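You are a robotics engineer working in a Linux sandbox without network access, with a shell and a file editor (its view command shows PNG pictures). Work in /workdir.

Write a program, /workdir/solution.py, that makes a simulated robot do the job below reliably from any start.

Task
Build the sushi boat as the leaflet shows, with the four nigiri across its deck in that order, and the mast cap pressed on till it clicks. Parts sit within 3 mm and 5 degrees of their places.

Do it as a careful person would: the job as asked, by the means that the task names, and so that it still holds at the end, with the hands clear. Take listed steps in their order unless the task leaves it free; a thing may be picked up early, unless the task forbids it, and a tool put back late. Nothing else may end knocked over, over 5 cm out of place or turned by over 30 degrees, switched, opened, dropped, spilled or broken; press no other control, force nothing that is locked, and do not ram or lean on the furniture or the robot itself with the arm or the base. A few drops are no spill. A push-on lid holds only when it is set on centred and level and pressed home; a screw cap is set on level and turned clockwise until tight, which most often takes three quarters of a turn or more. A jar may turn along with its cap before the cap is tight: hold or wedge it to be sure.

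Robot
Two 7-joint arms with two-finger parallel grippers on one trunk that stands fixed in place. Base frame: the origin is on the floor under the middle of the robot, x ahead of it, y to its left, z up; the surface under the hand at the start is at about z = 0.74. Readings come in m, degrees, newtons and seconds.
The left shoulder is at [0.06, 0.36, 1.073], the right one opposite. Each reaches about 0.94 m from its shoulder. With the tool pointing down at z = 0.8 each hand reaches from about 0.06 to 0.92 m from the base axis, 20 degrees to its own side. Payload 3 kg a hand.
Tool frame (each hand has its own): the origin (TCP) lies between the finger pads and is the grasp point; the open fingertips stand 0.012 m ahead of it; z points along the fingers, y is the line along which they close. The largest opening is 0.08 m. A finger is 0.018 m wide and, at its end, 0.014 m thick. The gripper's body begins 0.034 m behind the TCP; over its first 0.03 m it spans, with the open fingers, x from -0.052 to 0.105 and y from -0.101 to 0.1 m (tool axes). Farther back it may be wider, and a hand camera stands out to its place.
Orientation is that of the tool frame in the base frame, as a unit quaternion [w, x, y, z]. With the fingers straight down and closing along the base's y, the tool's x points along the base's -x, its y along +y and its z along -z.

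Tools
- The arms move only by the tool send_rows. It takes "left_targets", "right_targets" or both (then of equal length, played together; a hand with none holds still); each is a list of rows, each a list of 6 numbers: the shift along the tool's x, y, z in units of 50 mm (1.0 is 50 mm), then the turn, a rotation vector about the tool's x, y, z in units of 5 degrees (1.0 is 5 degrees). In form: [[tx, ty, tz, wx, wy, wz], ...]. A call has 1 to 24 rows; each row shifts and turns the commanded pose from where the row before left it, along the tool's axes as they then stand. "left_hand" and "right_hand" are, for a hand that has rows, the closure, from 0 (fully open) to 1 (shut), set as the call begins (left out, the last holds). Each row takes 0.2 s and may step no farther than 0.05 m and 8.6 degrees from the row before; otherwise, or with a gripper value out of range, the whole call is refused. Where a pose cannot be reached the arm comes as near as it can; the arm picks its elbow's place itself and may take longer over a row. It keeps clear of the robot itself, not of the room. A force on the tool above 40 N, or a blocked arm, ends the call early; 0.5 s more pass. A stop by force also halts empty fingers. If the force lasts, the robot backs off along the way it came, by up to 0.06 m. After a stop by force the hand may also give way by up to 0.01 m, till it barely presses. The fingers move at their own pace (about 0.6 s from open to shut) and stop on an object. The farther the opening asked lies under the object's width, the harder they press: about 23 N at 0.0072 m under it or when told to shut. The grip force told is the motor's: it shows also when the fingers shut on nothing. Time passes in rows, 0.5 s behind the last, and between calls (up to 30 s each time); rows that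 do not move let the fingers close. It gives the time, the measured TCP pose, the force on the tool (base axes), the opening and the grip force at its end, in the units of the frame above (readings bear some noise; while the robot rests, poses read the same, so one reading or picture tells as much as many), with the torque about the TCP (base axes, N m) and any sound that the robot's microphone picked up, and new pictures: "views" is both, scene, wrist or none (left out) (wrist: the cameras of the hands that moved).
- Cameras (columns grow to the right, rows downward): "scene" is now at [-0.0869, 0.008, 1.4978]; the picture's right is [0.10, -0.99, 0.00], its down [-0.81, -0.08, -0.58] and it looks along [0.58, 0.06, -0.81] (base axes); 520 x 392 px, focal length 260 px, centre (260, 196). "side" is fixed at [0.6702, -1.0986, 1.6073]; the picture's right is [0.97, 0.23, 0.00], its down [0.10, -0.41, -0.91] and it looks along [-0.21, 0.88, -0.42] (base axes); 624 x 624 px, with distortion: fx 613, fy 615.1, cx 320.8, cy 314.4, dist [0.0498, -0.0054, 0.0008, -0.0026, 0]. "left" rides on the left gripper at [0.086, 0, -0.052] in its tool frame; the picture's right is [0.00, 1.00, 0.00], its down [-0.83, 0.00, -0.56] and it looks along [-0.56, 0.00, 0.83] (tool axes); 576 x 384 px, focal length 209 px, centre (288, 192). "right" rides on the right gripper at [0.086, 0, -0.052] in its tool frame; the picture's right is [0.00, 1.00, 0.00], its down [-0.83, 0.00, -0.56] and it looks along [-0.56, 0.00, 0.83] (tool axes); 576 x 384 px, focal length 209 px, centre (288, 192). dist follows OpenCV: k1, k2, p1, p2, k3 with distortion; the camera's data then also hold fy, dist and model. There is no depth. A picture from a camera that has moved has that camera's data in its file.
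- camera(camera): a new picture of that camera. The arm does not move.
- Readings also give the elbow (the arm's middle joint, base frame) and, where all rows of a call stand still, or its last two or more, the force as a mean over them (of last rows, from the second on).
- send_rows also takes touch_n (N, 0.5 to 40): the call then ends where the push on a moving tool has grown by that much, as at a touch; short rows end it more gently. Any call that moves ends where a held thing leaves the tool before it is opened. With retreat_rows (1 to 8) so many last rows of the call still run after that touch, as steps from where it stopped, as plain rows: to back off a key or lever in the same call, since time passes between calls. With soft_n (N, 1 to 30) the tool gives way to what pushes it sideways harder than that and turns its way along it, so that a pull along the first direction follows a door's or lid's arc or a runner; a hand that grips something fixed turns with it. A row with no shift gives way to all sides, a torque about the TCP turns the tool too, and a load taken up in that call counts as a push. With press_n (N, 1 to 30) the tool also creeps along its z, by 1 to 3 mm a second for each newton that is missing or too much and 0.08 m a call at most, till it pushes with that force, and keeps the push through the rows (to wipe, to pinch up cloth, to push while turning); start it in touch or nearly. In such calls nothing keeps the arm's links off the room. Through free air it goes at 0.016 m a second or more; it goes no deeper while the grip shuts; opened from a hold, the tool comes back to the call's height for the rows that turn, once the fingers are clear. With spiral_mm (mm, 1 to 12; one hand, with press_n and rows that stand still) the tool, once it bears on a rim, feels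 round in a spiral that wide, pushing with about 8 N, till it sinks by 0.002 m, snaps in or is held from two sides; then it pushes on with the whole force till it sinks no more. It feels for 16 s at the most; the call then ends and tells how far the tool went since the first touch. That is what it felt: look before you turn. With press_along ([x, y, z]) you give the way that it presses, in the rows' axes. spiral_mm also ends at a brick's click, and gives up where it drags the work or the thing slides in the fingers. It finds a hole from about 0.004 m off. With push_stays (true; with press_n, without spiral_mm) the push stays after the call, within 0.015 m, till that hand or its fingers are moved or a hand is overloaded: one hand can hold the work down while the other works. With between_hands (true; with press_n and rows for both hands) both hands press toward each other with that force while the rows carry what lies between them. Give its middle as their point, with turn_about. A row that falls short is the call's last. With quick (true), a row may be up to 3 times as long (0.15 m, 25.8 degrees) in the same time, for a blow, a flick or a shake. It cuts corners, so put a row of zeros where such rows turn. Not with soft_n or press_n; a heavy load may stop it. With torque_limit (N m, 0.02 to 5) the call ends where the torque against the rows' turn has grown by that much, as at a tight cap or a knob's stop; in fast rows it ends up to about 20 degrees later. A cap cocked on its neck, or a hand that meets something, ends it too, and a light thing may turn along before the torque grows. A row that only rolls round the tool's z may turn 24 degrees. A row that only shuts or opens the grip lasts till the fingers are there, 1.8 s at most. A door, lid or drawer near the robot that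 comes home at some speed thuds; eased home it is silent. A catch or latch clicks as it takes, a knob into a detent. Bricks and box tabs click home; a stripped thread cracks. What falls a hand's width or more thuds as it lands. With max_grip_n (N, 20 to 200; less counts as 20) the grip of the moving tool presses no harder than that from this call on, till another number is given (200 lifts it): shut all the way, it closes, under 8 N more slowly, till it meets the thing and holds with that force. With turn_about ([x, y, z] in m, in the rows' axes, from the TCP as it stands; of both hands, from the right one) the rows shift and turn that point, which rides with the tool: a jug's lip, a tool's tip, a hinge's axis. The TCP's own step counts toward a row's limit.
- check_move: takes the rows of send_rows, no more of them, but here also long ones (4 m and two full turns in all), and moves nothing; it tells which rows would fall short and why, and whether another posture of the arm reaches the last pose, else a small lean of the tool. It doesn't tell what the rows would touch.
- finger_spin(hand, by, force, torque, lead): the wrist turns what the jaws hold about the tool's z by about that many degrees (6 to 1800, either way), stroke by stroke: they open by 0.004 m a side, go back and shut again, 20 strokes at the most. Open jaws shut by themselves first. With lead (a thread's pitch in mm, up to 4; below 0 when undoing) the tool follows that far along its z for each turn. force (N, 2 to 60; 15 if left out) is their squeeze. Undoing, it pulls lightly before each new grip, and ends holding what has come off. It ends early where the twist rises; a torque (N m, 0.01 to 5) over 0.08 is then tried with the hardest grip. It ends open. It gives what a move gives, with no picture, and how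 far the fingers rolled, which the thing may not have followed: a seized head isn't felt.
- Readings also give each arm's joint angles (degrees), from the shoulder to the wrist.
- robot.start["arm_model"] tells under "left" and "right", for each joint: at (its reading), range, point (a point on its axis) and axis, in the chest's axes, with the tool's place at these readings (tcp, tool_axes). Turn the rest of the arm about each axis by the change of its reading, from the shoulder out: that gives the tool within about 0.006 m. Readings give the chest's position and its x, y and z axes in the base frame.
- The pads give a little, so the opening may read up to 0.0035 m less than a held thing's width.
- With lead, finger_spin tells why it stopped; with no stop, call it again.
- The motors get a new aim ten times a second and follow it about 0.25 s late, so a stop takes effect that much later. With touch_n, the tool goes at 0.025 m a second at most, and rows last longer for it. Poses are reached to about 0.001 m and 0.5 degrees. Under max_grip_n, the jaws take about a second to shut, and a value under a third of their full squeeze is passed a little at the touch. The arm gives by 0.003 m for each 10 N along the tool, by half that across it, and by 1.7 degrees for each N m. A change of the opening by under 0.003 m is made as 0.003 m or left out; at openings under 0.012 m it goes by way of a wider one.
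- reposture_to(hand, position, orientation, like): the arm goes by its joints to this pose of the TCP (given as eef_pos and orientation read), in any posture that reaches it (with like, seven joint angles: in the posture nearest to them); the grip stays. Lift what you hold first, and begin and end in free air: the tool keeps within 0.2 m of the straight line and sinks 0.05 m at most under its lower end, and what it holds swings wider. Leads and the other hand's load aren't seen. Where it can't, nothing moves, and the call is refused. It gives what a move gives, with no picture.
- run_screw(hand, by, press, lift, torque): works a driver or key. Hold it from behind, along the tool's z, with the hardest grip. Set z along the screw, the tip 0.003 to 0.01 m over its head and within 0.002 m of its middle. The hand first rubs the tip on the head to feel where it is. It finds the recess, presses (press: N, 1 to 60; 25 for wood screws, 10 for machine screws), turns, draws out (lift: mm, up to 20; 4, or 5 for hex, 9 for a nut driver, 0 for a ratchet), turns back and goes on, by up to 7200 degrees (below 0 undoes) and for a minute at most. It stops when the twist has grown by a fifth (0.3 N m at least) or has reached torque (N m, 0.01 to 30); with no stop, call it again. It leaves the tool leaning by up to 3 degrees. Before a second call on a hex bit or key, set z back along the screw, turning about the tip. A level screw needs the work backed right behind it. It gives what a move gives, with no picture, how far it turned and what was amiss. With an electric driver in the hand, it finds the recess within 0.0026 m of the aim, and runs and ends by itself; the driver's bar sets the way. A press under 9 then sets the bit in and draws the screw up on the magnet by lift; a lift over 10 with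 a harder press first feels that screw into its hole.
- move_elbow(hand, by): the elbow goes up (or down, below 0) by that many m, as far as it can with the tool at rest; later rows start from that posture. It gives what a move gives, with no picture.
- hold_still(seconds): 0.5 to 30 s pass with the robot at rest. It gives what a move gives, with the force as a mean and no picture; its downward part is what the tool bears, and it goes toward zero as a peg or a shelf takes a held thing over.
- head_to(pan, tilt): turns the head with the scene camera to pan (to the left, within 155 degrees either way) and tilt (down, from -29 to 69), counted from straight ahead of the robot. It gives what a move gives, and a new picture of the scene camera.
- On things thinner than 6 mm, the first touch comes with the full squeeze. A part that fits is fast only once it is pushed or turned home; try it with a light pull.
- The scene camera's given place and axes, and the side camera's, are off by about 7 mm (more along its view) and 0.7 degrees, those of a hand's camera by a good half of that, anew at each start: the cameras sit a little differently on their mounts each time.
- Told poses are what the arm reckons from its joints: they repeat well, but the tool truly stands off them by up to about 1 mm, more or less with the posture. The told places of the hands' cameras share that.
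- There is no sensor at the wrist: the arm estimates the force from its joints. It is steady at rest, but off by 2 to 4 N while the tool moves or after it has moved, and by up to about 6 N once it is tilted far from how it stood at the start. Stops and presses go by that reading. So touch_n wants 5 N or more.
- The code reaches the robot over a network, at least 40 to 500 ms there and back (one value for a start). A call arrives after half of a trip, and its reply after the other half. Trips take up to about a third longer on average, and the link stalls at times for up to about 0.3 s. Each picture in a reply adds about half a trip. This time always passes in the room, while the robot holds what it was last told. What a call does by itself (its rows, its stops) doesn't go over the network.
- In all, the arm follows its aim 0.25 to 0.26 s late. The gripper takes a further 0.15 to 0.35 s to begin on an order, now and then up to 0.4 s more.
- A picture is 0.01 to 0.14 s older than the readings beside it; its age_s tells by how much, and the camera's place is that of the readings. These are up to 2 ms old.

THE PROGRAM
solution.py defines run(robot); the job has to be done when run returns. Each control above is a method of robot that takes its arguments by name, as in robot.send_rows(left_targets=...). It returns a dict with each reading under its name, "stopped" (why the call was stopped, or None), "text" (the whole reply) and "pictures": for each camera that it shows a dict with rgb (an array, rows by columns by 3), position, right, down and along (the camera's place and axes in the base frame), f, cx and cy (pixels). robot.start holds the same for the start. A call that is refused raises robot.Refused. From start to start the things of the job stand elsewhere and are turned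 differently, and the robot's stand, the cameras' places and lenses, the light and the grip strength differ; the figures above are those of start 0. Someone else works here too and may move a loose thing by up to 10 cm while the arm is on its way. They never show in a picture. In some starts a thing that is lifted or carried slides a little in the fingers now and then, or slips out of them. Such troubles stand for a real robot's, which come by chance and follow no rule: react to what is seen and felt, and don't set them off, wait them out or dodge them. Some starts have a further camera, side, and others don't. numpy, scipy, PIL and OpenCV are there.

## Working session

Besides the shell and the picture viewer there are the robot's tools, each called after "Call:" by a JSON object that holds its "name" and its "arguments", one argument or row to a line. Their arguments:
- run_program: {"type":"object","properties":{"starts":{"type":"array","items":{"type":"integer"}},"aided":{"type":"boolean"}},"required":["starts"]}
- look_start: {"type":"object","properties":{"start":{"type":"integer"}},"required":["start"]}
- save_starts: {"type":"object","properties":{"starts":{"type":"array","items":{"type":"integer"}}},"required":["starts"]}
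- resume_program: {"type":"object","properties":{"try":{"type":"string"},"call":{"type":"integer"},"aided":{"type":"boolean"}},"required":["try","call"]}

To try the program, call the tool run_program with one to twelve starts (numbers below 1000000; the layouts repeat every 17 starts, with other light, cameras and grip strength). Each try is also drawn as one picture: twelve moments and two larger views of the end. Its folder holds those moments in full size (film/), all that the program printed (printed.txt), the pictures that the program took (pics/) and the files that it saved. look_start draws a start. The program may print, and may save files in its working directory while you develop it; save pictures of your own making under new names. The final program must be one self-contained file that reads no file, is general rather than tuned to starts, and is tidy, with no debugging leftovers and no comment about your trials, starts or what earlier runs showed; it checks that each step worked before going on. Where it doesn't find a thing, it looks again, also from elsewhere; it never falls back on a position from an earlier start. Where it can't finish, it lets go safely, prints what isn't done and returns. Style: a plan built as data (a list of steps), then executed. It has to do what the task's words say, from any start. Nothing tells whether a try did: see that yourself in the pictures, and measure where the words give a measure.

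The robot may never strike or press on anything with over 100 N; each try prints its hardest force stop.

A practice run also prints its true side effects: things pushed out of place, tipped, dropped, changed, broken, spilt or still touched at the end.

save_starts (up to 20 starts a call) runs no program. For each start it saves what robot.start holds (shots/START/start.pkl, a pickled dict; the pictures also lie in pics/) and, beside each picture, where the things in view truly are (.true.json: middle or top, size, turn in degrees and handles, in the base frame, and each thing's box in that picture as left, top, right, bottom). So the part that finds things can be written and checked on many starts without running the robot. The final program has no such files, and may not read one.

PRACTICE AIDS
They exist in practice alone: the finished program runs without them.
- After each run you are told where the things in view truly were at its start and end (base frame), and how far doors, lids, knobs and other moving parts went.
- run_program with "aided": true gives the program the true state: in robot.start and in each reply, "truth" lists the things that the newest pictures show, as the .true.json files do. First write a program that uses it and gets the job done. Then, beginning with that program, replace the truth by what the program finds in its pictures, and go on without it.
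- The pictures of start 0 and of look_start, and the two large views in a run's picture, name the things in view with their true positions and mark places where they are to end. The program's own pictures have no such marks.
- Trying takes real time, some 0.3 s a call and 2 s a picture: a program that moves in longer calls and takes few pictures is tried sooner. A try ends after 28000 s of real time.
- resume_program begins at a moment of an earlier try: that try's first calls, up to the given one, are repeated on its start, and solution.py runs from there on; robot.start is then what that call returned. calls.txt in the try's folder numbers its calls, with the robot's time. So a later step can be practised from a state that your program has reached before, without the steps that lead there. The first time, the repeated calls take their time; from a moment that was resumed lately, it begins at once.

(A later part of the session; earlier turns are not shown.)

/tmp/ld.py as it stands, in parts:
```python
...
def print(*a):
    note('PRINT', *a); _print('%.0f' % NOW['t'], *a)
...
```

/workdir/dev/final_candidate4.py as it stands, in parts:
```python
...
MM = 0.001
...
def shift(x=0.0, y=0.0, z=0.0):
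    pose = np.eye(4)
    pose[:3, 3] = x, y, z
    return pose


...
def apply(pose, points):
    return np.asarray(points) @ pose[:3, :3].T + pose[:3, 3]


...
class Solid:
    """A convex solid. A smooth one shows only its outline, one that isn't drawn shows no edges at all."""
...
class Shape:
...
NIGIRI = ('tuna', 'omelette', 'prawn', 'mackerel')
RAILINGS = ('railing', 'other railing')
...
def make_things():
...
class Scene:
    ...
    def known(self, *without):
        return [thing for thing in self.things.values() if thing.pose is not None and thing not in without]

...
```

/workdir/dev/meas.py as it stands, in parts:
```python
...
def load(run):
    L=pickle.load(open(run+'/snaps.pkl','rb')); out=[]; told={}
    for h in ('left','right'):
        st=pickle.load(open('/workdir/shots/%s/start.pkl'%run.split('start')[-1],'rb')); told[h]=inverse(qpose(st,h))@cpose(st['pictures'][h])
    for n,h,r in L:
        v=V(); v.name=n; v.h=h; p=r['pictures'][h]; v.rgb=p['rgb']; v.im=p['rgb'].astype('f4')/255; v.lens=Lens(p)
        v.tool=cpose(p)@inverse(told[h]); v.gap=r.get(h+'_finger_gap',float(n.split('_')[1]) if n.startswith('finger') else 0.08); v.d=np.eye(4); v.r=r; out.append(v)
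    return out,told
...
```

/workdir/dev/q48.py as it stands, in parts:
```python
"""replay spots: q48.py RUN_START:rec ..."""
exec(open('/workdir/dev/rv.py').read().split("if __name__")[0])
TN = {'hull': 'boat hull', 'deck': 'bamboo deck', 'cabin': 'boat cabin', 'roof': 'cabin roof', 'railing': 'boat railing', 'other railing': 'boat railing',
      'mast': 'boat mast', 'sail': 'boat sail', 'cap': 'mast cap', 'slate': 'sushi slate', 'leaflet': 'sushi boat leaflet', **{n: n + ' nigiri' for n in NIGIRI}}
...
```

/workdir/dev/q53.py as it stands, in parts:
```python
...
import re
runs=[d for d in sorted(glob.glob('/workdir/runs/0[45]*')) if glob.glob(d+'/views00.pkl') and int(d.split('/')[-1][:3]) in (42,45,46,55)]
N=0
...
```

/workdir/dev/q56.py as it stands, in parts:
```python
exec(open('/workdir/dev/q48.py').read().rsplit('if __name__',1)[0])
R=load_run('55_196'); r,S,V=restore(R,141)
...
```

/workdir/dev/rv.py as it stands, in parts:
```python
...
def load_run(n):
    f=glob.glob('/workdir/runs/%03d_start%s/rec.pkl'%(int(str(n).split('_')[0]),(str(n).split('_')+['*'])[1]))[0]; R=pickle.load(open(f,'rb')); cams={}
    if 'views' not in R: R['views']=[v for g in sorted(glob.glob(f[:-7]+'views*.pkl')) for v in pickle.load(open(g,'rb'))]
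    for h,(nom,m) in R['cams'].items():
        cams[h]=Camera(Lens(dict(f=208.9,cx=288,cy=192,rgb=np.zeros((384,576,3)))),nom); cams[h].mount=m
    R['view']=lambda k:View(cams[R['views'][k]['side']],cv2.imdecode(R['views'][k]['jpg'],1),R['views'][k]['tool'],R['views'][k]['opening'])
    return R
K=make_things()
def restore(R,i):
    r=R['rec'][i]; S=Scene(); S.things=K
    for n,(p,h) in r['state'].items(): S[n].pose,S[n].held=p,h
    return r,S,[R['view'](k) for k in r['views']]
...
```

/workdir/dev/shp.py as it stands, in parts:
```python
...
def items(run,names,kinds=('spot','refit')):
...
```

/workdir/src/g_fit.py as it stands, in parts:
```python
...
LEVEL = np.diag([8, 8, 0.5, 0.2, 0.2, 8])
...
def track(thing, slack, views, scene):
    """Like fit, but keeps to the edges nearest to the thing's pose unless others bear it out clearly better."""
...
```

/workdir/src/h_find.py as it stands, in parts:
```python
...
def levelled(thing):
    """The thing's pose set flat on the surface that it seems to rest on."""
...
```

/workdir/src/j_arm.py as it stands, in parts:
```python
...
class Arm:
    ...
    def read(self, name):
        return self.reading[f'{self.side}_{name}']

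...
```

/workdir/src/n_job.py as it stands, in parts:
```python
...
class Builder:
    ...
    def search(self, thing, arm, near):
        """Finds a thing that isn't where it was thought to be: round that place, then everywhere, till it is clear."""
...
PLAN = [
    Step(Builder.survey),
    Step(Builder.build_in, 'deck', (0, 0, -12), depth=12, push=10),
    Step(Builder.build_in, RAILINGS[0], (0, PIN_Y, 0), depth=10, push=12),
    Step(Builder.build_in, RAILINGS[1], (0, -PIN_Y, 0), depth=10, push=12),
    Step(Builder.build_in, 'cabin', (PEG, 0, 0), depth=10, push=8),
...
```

View /workdir/v/d.png

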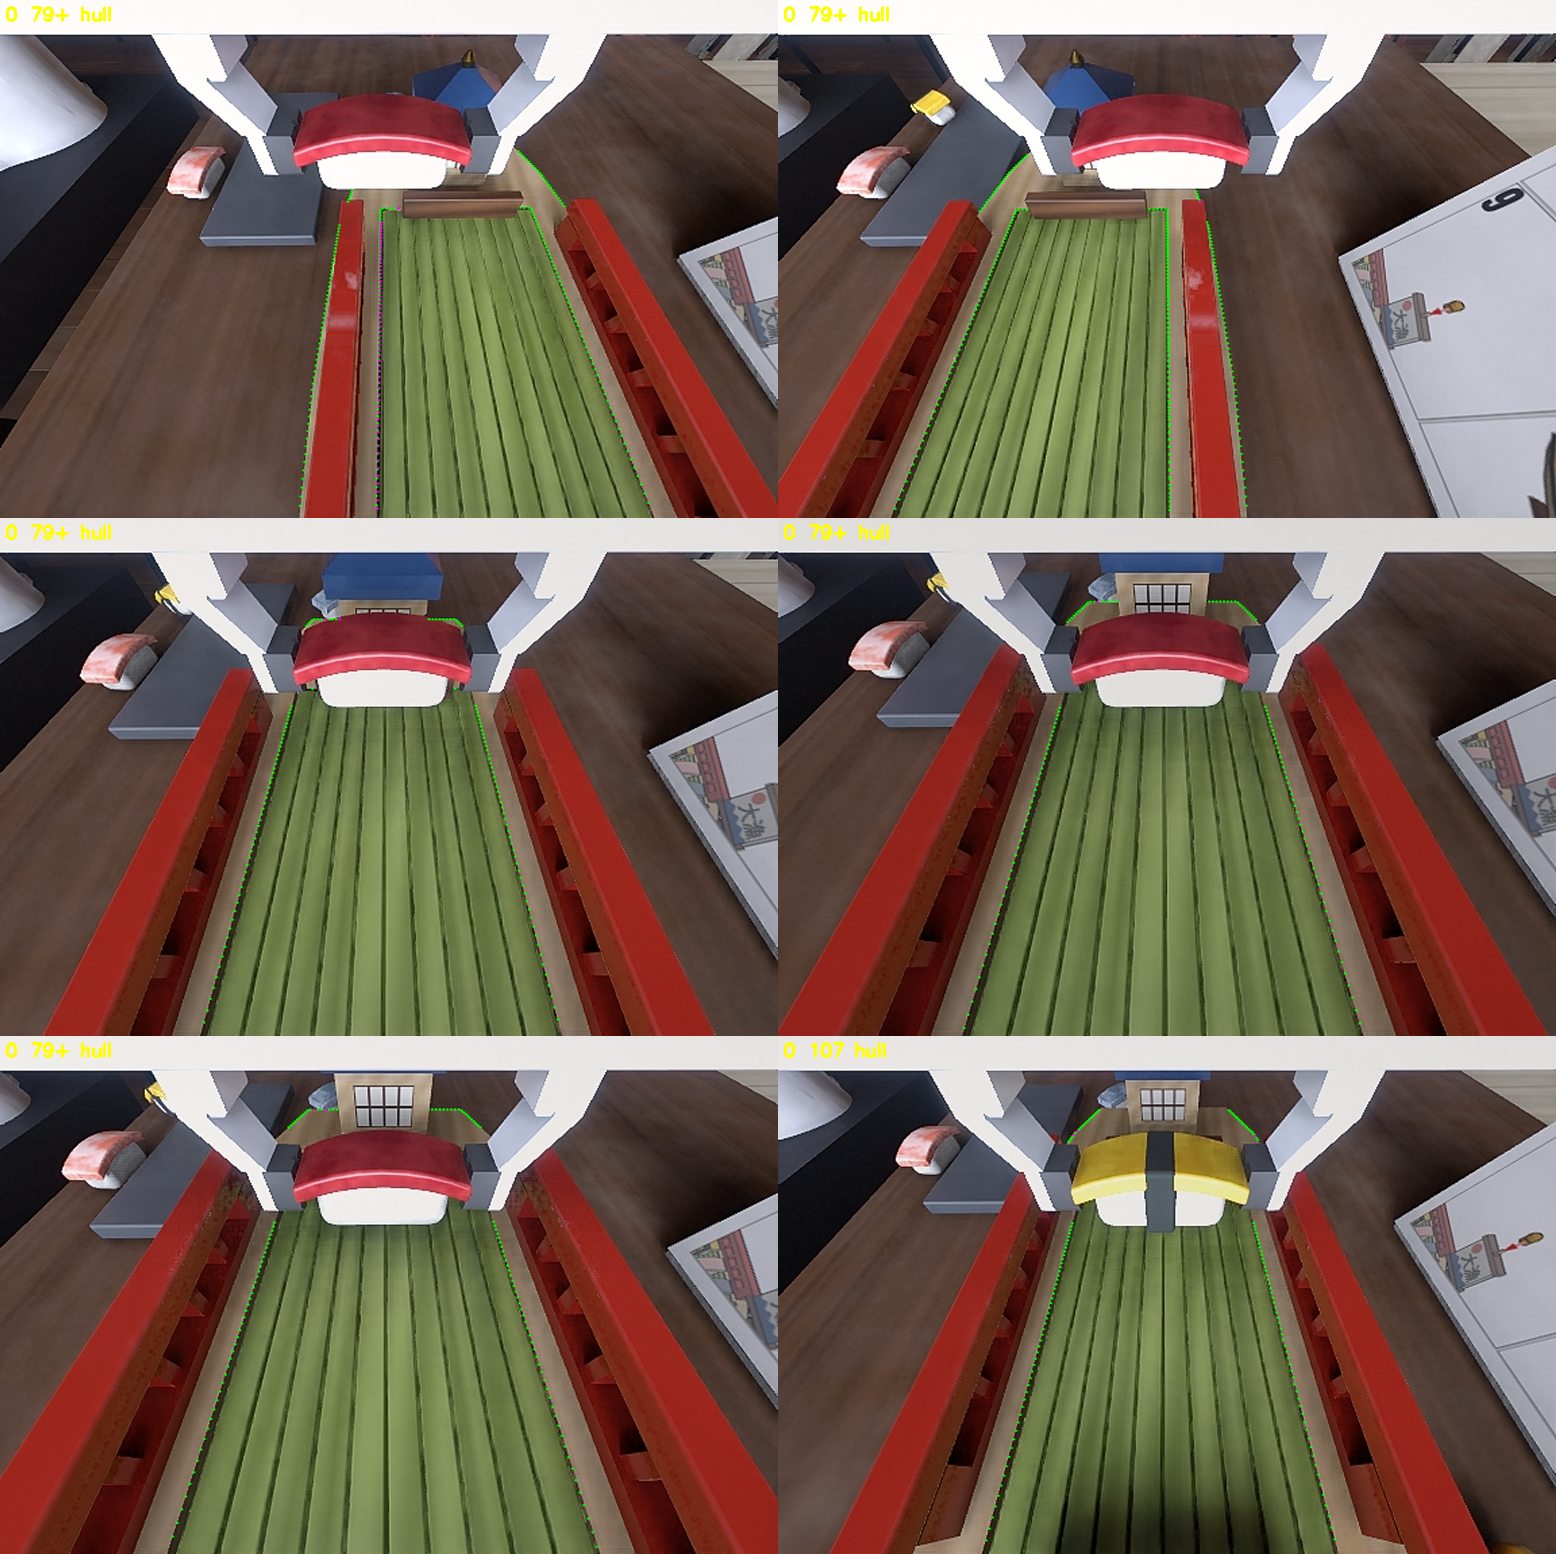

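```bash
cd /workdir && export OMP_NUM_THREADS=1 OPENBLAS_NUM_THREADS=1; cat > dev/q57.py <<'E'
"""nigiri placements: true error, and the share of the hull's estimate in it"""
exec(open('/workdir/dev/q48.py').read().rsplit('if __name__',1)[0])
SEAT=dict(zip(NIGIRI,(-69,-23,23,69))); out=[]
runs=[d for d in sorted(glob.glob('/workdir/runs/0[45]*')) if glob.glob(d+'/views00.pkl') and int(d.split('/')[-1][:3]) in (42,45,46,55,56)]
for d in runs[int(sys.argv[1])::2]:
    n=d.split('/')[-1].replace('_start','_'); R=load_run(n); rec=R['rec']
    held=lambda r:[k for k in NIGIRI if r['state'][k][1]]
    for i,r in enumerate(rec[:-2]):
        if r['kind']=='refit' and r['name']=='hull' and held(r) and rec[i+1]['kind']=='refit' and not held(rec[i+1]):
            name=held(r)[0]; k=rec[i+1]['views'][-1]; T={u['name']:u for kk in range(k-2,k+1) for u in R['views'][kk]['truth'] or []}
            if TN[name] not in T or 'boat hull' not in T: continue
            H=r['result'][0]; hm=K['hull'].shape.middle; ax=H[:3,:3]
            herr=(apply(H,hm)-T['boat hull']['centre'])@ax/MM; herr[2]=(H[2,3]-0.792)/MM
            eg=(T[TN[name]]['centre']-apply(H@shift(SEAT[name]*MM),K[name].shape.middle))@ax/MM
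            first=next(j for j in range(i,0,-1) if rec[j]['kind']=='spot')
            P=rec[first]['state']['hull'][0]; perr=(apply(P,hm)-T['boat hull']['centre'])@ax/MM
            S0=rec[14]['state']['hull'][0]; serr=(apply(S0,hm)-T['boat hull']['centre'])@ax/MM
            tool=R['views'][r['views'][-1]]['read']; look=np.sign(-tool[:3,0]@ax[:,0])
            out.append(dict(run=n,i=i,name=name,side=R['views'][k]['side'],herr=herr,eg=eg,perr=perr,serr=serr,look=look,nv=len(r['views']),truth=np.array(T['boat hull']['centre']),tn=np.array(T[TN[name]]['centre'])))
pickle.dump(out,open('/tmp/q57_%s.pkl'%sys.argv[1],'wb'))
E
(python dev/q57.py 0 & python dev/q57.py 1; wait); cat > /tmp/s.py <<'E'
import pickle,numpy as np
np.set_printoptions(precision=2,suppress=True)
D=pickle.load(open('/tmp/q57_0.pkl','rb'))+pickle.load(open('/tmp/q57_1.pkl','rb')); D=[d for d in D if np.abs(d['eg'][:2]).max()<5]; print(len(D))
A=lambda k:np.array([d[k] for d in D]); h,eg,s,look=A('herr'),A('eg'),A('serr'),A('look')
rms=lambda x:np.sqrt((x**2).mean(0))
print('hull err',rms(h),'survey err',rms(s),'rel goal',rms(eg[:,:2]),'true',rms((h+eg)[:,:2]),np.abs(h+eg)[:,:2].max(0))
print('signed by look: hull',(h[:,0]*look).mean(),'eg',(eg[:,0]*look).mean(),'corr h,z',np.corrcoef(h[:,0]*look,h[:,2])[0,1],'corr h,eg',np.corrcoef(h[:,0],eg[:,0])[0,1])
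for w in (0,.3,.5,.7,1): e=w*h[:,0]+(1-w)*s[:,0]+eg[:,0]; print(w,rms(e),np.percentile(np.abs(e),[90,99,100]))
e=np.linalg.norm((h+eg)[:,:2],axis=1)
for k in np.argsort(-e)[:12]: d=D[k]; print(d['run'],d['i'],d['name'],d['side'],d['look'],d['nv'],'h',d['herr'],'eg',d['eg'][:2],'%.1f'%e[k])
E
python /tmp/s.py
```

```text
168
hull err [0.84 0.55 0.41] survey err [0.49 0.58 1.5 ] rel goal [0.8  0.59] true [0.91 0.53] [2.99 1.6 ]
signed by look: hull -0.0915259321123759 eg -0.21803353639804865 corr h,z -0.5959420815892684 corr h,eg -0.362133867597932
0 0.9441236214575225 [1.43 2.72 3.28]
0.3 0.8709398666237493 [1.37 2.58 2.98]
0.5 0.85105766418688 [1.31 2.46 2.86]
0.7 0.8564559032249632 [1.26 2.35 2.85]
1 0.9103958313996174 [1.35 2.47 2.99]
056_199 323 omelette right -1.0 5 h [3.11 0.04 1.45] eg [-0.12  0.39] 3.0
045_125 79 tuna right -1.0 5 h [0.35 0.61 0.44] eg [ 2.5  -0.87] 2.9
055_192 87 omelette left 1.0 5 h [ 0.22 -0.42  0.  ] eg [-2.5   1.25] 2.4
042_111 105 prawn right -1.0 5 h [-1.94  0.56 -0.32] eg [-0.18  0.42] 2.3
056_199 79 tuna right -1.0 5 h [ 1.8  -0.07  1.36] eg [ 0.21 -0.82] 2.2
056_199 313 tuna right -1.0 5 h [ 2.9  -0.    1.34] eg [-0.92 -0.79] 2.1
056_199 95 omelette left 1.0 5 h [0.98 0.4  0.03] eg [1.03 0.28] 2.1
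056_199 381 omelette right -1.0 5 h [2.44 0.12 1.43] eg [-0.43 -0.65] 2.1
056_199 239 omelette right -1.0 5 h [3.18 0.12 1.6 ] eg [-1.18 -0.59] 2.1
056_199 339 omelette right -1.0 5 h [3.1  0.04 1.51] eg [-1.11  0.41] 2.0
056_199 111 omelette right -1.0 5 h [3.31 0.02 1.38] eg [-1.34  0.42] 2.0
046_137 76 tuna left 1.0 5 h [ 0.41 -0.56 -0.36] eg [-2.38  0.15] 2.0
```

```bash
cd /workdir && export OMP_NUM_THREADS=1 OPENBLAS_NUM_THREADS=1; cat > dev/q58.py <<'E'
"""hull refits at nigiri placements and checks, with other models"""
exec(open('/workdir/dev/q48.py').read().rsplit('if __name__',1)[0])
SEAT=dict(zip(NIGIRI,(-69,-23,23,69))); D=pickle.load(open('/tmp/q57_%s.pkl'%sys.argv[1],'rb')); D=[d for d in D if np.abs(d['eg'][:2]).max()<5]
PL={s.part:shift(*np.multiply(s.seat,MM)) for s in PLAN if s.action is Builder.build_in}
def group(names):
    solids=[Solid(apply(PL.get(n,np.eye(4)),s.corners)/MM,s.colour,s.smooth,s.drawn) for n in ['hull',*names] for s in K[n].shape.solids]
    return names,Shape(solids,K['hull'].shape.lines,spacing=5)
M={'deck':group(['deck']),'rails':group(['deck',*RAILINGS]),'all':group(['deck',*RAILINGS,'cabin','roof'])}
hm=K['hull'].shape.middle; n=None
def fits(S,V,d):
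    res={}; hull=S['hull']; hull.pose=levelled(hull)
    for key,(names,shape) in M.items():
        t=replace(hull,shape=shape); s=track(t,LEVEL,V,S.known(hull,*[S[x] for x in names])); res[key]=t.pose,s
    return res
for d in D:
    if d['run']!=n: n=d['run']; R=load_run(n)
    r,S,V=restore(R,d['i']); d['fits']=fits(S,V,d); d['fits']['old']=r['result']
    r,S,V=restore(R,d['i']+1); d['check']=fits(S,V,d); d['check']['old']=r['result']
    r2=R['rec'][d['i']+2]; d['nig']=r2['result'][0] if r2['name']==d['name'] else None
pickle.dump(D,open('/tmp/q58_%s.pkl'%sys.argv[1],'wb'))
E
(python dev/q58.py 0 & python dev/q58.py 1; wait); cat > /tmp/s.py <<'E'
exec(open('/workdir/dev/lib.py').read())
D=pickle.load(open('/tmp/q58_0.pkl','rb'))+pickle.load(open('/tmp/q58_1.pkl','rb')); print(len(D)); K=make_things(); hm=K['hull'].shape.middle; SEAT=dict(zip(NIGIRI,(-69,-23,23,69)))
rms=lambda x:np.sqrt((np.array(x)**2).mean(0))
for key in ('old','deck','rails','all'):
    h=np.array([(apply(d['fits'][key][0],hm)-d['truth'])@d['fits'][key][0][:3,:3]/MM for d in D])[:,:2]; eg=np.array([d['eg'][:2] for d in D]); e=h+eg
    c=[]
    for d in D:
        if d['nig'] is None: continue
        H=d['check'][key][0]; m=(apply(d['nig'],K['tuna'].shape.middle)-apply(H@shift(SEAT[d['name']]*MM),K['tuna'].shape.middle))@H[:3,:3]/MM
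        c.append(m[:2]-(d['herr']+d['eg'])[:2])
    c=np.array(c); sup=[d['fits'][key][1] for d in D]
    print(key,'h',rms(h),np.abs(h).max(0),'true',rms(e),np.percentile(np.linalg.norm(e,axis=1),[90,97,100]),'check err',rms(c),np.abs(c).max(0),'sup',np.percentile(sup,[0,5,50]))
    print('   199:',h[[d['run']=='056_199' for d in D],0])
E
python /tmp/s.py
```

```text
168
old h [0.84 0.55] [3.31 1.31] true [0.91 0.53] [1.62 2.13 3.02] check err [0.66 0.41] [2.04 1.27] sup [0.6  0.73 0.93]
   199: [ 1.8   0.98  3.31 -0.29 -0.31  3.18  2.9   3.11  3.1   2.44]
deck h [0.83 0.55] [3.42 1.34] true [0.96 0.53] [1.62 2.27 3.72] check err [0.94 0.42] [3.25 1.2 ] sup [0.3  0.32 0.47]
   199: [ 2.36  0.62  2.08 -0.16  0.35  3.42  1.33  2.02  1.88  2.06]
rails h [0.82 0.56] [2.82 1.3 ] true [0.88 0.55] [1.53 2.08 3.62] check err [0.82 0.44] [2.59 1.3 ] sup [0.42 0.45 0.57]
   199: [ 1.9   0.61  2.34 -0.13  0.3   2.82  2.22  2.35  2.21  2.22]
all h [0.8  0.56] [2.93 1.28] true [0.86 0.55] [1.53 2.06 3.42] check err [0.77 0.44] [2.31 1.34] sup [0.42 0.45 0.57]
   199: [ 1.67  0.61  2.34 -0.13  0.3   2.93  1.91  2.38  2.23  2.19]
```

```bash
cd /workdir && export OMP_NUM_THREADS=1 OPENBLAS_NUM_THREADS=1; cat > /tmp/s.py <<'E'
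import re,glob,numpy as np,pickle
np.set_printoptions(precision=2,suppress=True)
rms=lambda x:np.sqrt((np.array(x)**2).mean(0))
far,near,hf,pairs=[],[],[],[]
for f in sorted(glob.glob('/workdir/runs/0[45]*/log.txt')):
    if int(f.split('/')[3][:3]) not in (42,45,46,55,56): continue
    rec=pickle.load(open(f[:-7]+'rec.pkl','rb'))['rec']; last={}; seen=set()
    for l in open(f):
        m=re.search(r'#(\d+) (hull|tuna|omelette|prawn|mackerel)  \S+>\S+  \[(.*?)\] err\[(.*?)\]',l)
        if 'RELEASE' in l: last.pop(l.split()[2],None); seen.discard(l.split()[2])
        if not m: continue
        e=np.array(m[4].split(),float)[:2]; nv=len(rec[int(m[1])]['views']); d=np.array(m[3].split(),float)[:2]
        if m[2]=='hull': h=e; continue
        if np.abs(e).max()>6: continue
        if nv==4 and m[2] not in seen:
            far.append(e-h); hf.append(h); seen.add(m[2])
            if m[2] in last: pairs.append((*last[m[2]],*d,*(d-(e-h))))
        elif nv<4: near.append(e-h); last[m[2]]=d
for k,a in (('far',far),('near',near),('hull far',hf)): a=np.array(a); print(k,len(a),rms(a),np.abs(a).max(0),a.mean(0))
P=np.array(pairs); print('near-far',rms(P[:,:2]-P[:,2:4]),np.abs(P[:,:2]-P[:,2:4]).max(0)); print('far measured',np.percentile(np.linalg.norm(P[:,2:4],axis=1),[50,90,95,99,100]),'true',np.percentile(np.linalg.norm(P[:,4:],axis=1),[50,90,95,99,100]))
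E
python /tmp/s.py
```

```text
far 161 [0.41 0.71] [1.1 1.8] [-0.06 -0.5 ]
near 208 [0.45 0.74] [1. 2.] [-0.06 -0.35]
hull far 161 [0.52 0.47] [1.2 1.2] [0.13 0.02]
near-far [0.18 0.52] [0.7 1.8]
far measured [0.7  1.43 2.5  3.5  6.36] true [0.92 1.65 2.12 3.97 7.2 ]
```

```bash
cd /workdir && export OMP_NUM_THREADS=1 OPENBLAS_NUM_THREADS=1; cat > /tmp/s.py <<'E'
import re,glob,numpy as np,pickle,collections
np.set_printoptions(precision=2,suppress=True)
sup=collections.defaultdict(list); ds=[]; es=[]
for f in sorted(glob.glob('/workdir/runs/0[345]*/log.txt')):
    if int(f.split('/')[3][:3]) not in (38,42,45,46,55,56): continue
    rec=pickle.load(open(f[:-7]+'rec.pkl','rb'))['rec']; cur=None
    for l in open(f):
        m=re.search(r'#(\d+) (tuna|omelette|prawn|mackerel)  \S+>(\S+) (REJECTED)? \[(.*?)\] ?(err\[(.*?)\])?',l)
        if m: cur=(m,len(rec[int(m[1])]['views']),l); col=None
        c=re.search(r'shows (\w+) \S+ \S+ col(\S+)',l)
        if c: col=c[1],c[2]
        if 'IN PLACE' in l and cur and cur[0][2] in l:
            m,nv,line=cur; d=np.array(m[5].split(),float); far=nv==4
            if 'NOT' not in l:
                sup[m[2],far].append(float(m[3]))
                if far and m[7]: ds.append(d[:2]); es.append(np.array(m[7].split(),float)[:2])
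            elif np.linalg.norm(d[:2])<1.85: print(f.split('/')[3],nv,line.strip(),col)
            cur=None
for k in sorted(sup): print(k,len(sup[k]),np.percentile(sup[k],[0,5,50]))
print('far measured mean',np.mean(ds,0),np.std(ds,0),'est err mean',np.mean(es,0))
E
python /tmp/s.py
```

```text
Traceback (most recent call last):
  File "/tmp/s.py", line 6, in <module>
    rec=pickle.load(open(f[:-7]+'rec.pkl','rb'))['rec']; cur=None
                    ~~~~^^^^^^^^^^^^^^^^^^^^^^^
FileNotFoundError: [Errno 2] No such file or directory: '/workdir/runs/038_start56/rec.pkl'
```

```bash
cd /workdir && export OMP_NUM_THREADS=1 OPENBLAS_NUM_THREADS=1; sed -i 's/not in (38,42/not in (42/' /tmp/s.py; python /tmp/s.py
```

```text
046_start137 4 1332.2  #168 prawn  0.06>0.15 REJECTED [1.1 -0.8 -0.0 0.0 -0.0 0.2] err[197.0 -12.2 51.8] yaw-88.7 tilt0/0 None
046_start137 4 1363.5  #170 prawn  0.10>0.11 REJECTED [-0.2 0.0 0.0 -0.0 -0.0 1.6] err[195.5 -11.3 51.7] yaw-87.2 tilt0/0 None
046_start137 3 1387.1  #172 prawn  0.19>0.20 REJECTED [-0.2 0.1 -0.0 0.0 -0.0 1.7] err[195.8 -11.3 51.6] yaw-87.1 tilt0/0 None
046_start138 2 1281.5  #164 mackerel  0.23>0.24 REJECTED [-0.3 0.4 0.0 0.0 -0.0 -0.2] err[202.7 -8.7 52.4] yaw89.5 tilt0/0 None
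046_start138 1 1286.8  #166 mackerel  0.38>0.36  [-0.5 0.1 -0.0 0.0 -0.0 -0.5] err[202.3 -9.2 52.3] yaw89.4 tilt0/0 ('False', '0.000')
046_start139 4 1253.9  #160 tuna  0.05>0.22 REJECTED [-1.6 -0.1 0.0 0.0 -0.0 -0.2] err[190.9 102.4 52.2] yaw-86.6 tilt0/0 None
046_start139 4 1286.8  #162 tuna  0.14>0.14 REJECTED [-0.9 -0.3 -0.0 0.0 -0.0 0.0] err[191.5 101.9 52.3] yaw-86.4 tilt0/0 None
046_start139 4 1311.5  #164 tuna  0.19>0.17 REJECTED [-0.7 0.6 -0.0 0.0 0.0 0.8] err[191.7 102.7 52.2] yaw-85.7 tilt0/0 None
046_start143 4 1478.4  #168 omelette  0.20>0.22 REJECTED [-0.5 -0.1 -0.0 0.0 0.0 -0.1] err[207.2 50.4 52.1] yaw-4.8 tilt0/0 None
046_start143 4 1507.4  #170 omelette  0.12>0.21 REJECTED [-1.2 0.2 -0.0 0.0 0.0 0.1] err[206.6 50.9 52.0] yaw-4.6 tilt0/0 None
046_start143 4 1535.2  #172 omelette  0.14>0.15 REJECTED [-0.3 0.0 -0.0 0.0 -0.0 -0.0] err[207.4 50.8 51.9] yaw-4.8 tilt0/0 None
046_start145 4 1615.8  #169 omelette  0.13>0.15 REJECTED [-0.7 -0.1 -0.1 0.0 0.0 -0.4] err[196.7 32.3 52.5] yaw86.9 tilt0/0 None
046_start145 4 1645.6  #171 omelette  0.12>0.14 REJECTED [-0.8 -0.0 -0.1 0.0 0.0 -1.2] err[196.5 32.5 52.7] yaw86.1 tilt0/0 None
046_start145 4 1677.4  #173 omelette  0.17>0.15 REJECTED [0.5 0.2 -0.1 0.0 -0.0 -0.2] err[197.9 32.6 52.4] yaw87.1 tilt0/0 None
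046_start147 3 1936.6  #186 mackerel  0.23>0.23 REJECTED [-0.1 -0.2 -0.1 0.0 0.0 -0.2] err[198.5 3.5 52.1] yaw-49.4 tilt0/0 None
046_start147 3 1961.9  #188 mackerel  0.16>0.20 REJECTED [-0.8 -0.0 0.0 0.0 0.0 0.2] err[197.9 3.5 52.0] yaw-49.0 tilt0/0 None
046_start147 2 1985.2  #190 mackerel  0.15>0.15 REJECTED [0.3 -0.4 -0.0 -0.0 0.0 0.7] err[198.8 3.0 52.0] yaw-48.4 tilt0/0 None
046_start151 4 1445.0  #173 mackerel  0.16>0.16 REJECTED [0.0 0.0 0.0 0.0 0.0 0.5] err[197.8 -7.0 51.9] yaw-40.9 tilt0/0 None
046_start151 1 1454.3  #175 mackerel  0.09>0.39  [1.0 0.0 0.0 0.0 0.0 -0.1] err[198.7 -6.7 51.8] yaw-41.6 tilt0/0 ('False', '0.000')
046_start151 2 1481.1  #177 mackerel  0.17>0.29 REJECTED [-0.5 0.2 0.1 -0.0 -0.0 -0.8] err[197.6 -6.5 51.7] yaw-42.3 tilt0/0 None
056_start207 3 761.3  #108 tuna  0.33>0.33 REJECTED [-0.2 0.7 -0.0 -0.0 -0.0 -0.7] err[0.9 -11.9 0.0] yaw-1.2 tilt0/0 None
056_start207 4 805.5  #112 tuna  0.24>0.26 REJECTED [0.0 0.2 -0.0 -0.0 0.0 0.6] err[0.9 -12.4 0.1] yaw0.2 tilt0/0 None
('mackerel', False) 44 [0.54 0.64 0.72]
('mackerel', True) 44 [0.52 0.54 0.66]
('omelette', False) 49 [0.55 0.65 0.74]
('omelette', True) 43 [0.54 0.54 0.64]
('prawn', False) 43 [0.56 0.61 0.76]
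('prawn', True) 45 [0.64 0.64 0.72]
('tuna', False) 46 [0.55 0.65 0.73]
('tuna', True) 45 [0.54 0.58 0.67]
far measured mean [-0.11 -0.37] [0.38 0.67] est err mean [ 0.08 -0.52]
```

```bash
cd /workdir && ls src dev && wc -l src/*.py && cat dev/build.sh && cat dev/edit.py
```

```text
dev:
all6.sh
all8.sh
all9.sh
allp.sh
build.sh
cal.py
drop.py
e1.py
e2.py
e3.py
e4.py
e5.py
e6.py
e7.py
e8.py
e9.py
edit.py
final_candidate1.py
final_candidate2.py
final_candidate3.py
final_candidate4.py
g1.py
g2.py
hull_fit.pkl
lib.py
log.py
m_hull.py
m_mast.py
m_nig.py
m_parts.py
maps.py
meas.py
mend.py
mont.py
mp.py
ms.py
ms2.py
ms3.py
ms4.py
ortho.py
p1.py
p2.py
pal.py
paper.py
plot.py
probe1.py
probe2.py
pv.py
q1.py
q10.py
q11.py
q12.py
q13.py
q14.py
q15.py
q16.py
q17.py
q18.py
q19.py
q2.py
q20.py
q21.py
q22.py
q23.py
q24.py
q25.py
q26.py
q3.py
q30.py
q31.py
q32.py
q33.py
q34.py
q35.py
q36.py
q37.py
q38.py
q39.py
q4.py
q40.py
q41.py
q42.py
q43.py
q44.py
q45.py
q46.py
q47.py
q48.py
q49.py
q5.py
q50.py
q51.py
q52.py
q53.py
q54.py
q55.py
q56.py
q57.py
q58.py
q6.py
q7.py
q8.py
q9.py
r1.py
res.py
rm.py
rv.py
rz.py
sharp.py
sheet.py
shp.py
sl.py
so.py
so2.py
src_old
sum.sh
sv.py
t1.py
t2.py
t3.py
t4.py
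t5.py
t6.py
t7.py
t8.py
t9.py
top.py
truthfit.py
ts.py
unused.py
why.py
x1.py
xlib.py
xlib2.py
z.py

src:
a_base.py
b_shape.py
c_edges.py
c_hues.py
d_chain.py
e_parts.py
f_view.py
g_fit.py
h_find.py
j_arm.py
k_kit.py
l_scene.py
m_plan.py
n_job.py
   101 src/a_base.py
   173 src/b_shape.py
    71 src/c_edges.py
    49 src/c_hues.py
    87 src/d_chain.py
   113 src/e_parts.py
   125 src/f_view.py
   154 src/g_fit.py
   266 src/h_find.py
   257 src/j_arm.py
   101 src/k_kit.py
    68 src/l_scene.py
   186 src/m_plan.py
   586 src/n_job.py
  2337 total
cd /workdir; cat src/*.py $1 > solution.py
[ -n "$1" ] && sed -i 's/^        shown = most > 0.06 \* len/        DBG.append((trial.name, trial.pose, total, most, support))\n&/' solution.py
python -c "import ast;ast.parse(open('solution.py').read())"; wc -l solution.py
def sub(f,a,b):
    f='/workdir/src/'+f if '/' not in f else f
    s=open(f).read(); assert s.count(a)==1,(f,a,s.count(a)); open(f,'w').write(s.replace(a,b))
def between(f,a,b,new):
    """replace from the start of a up to (not including) b"""
    f='/workdir/src/'+f if '/' not in f else f
    s=open(f).read(); assert s.count(a)==1,(f,a,s.count(a)); i=s.index(a); j=s.index(b,i+1) if b else len(s); open(f,'w').write(s[:i]+new+s[j:])
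```

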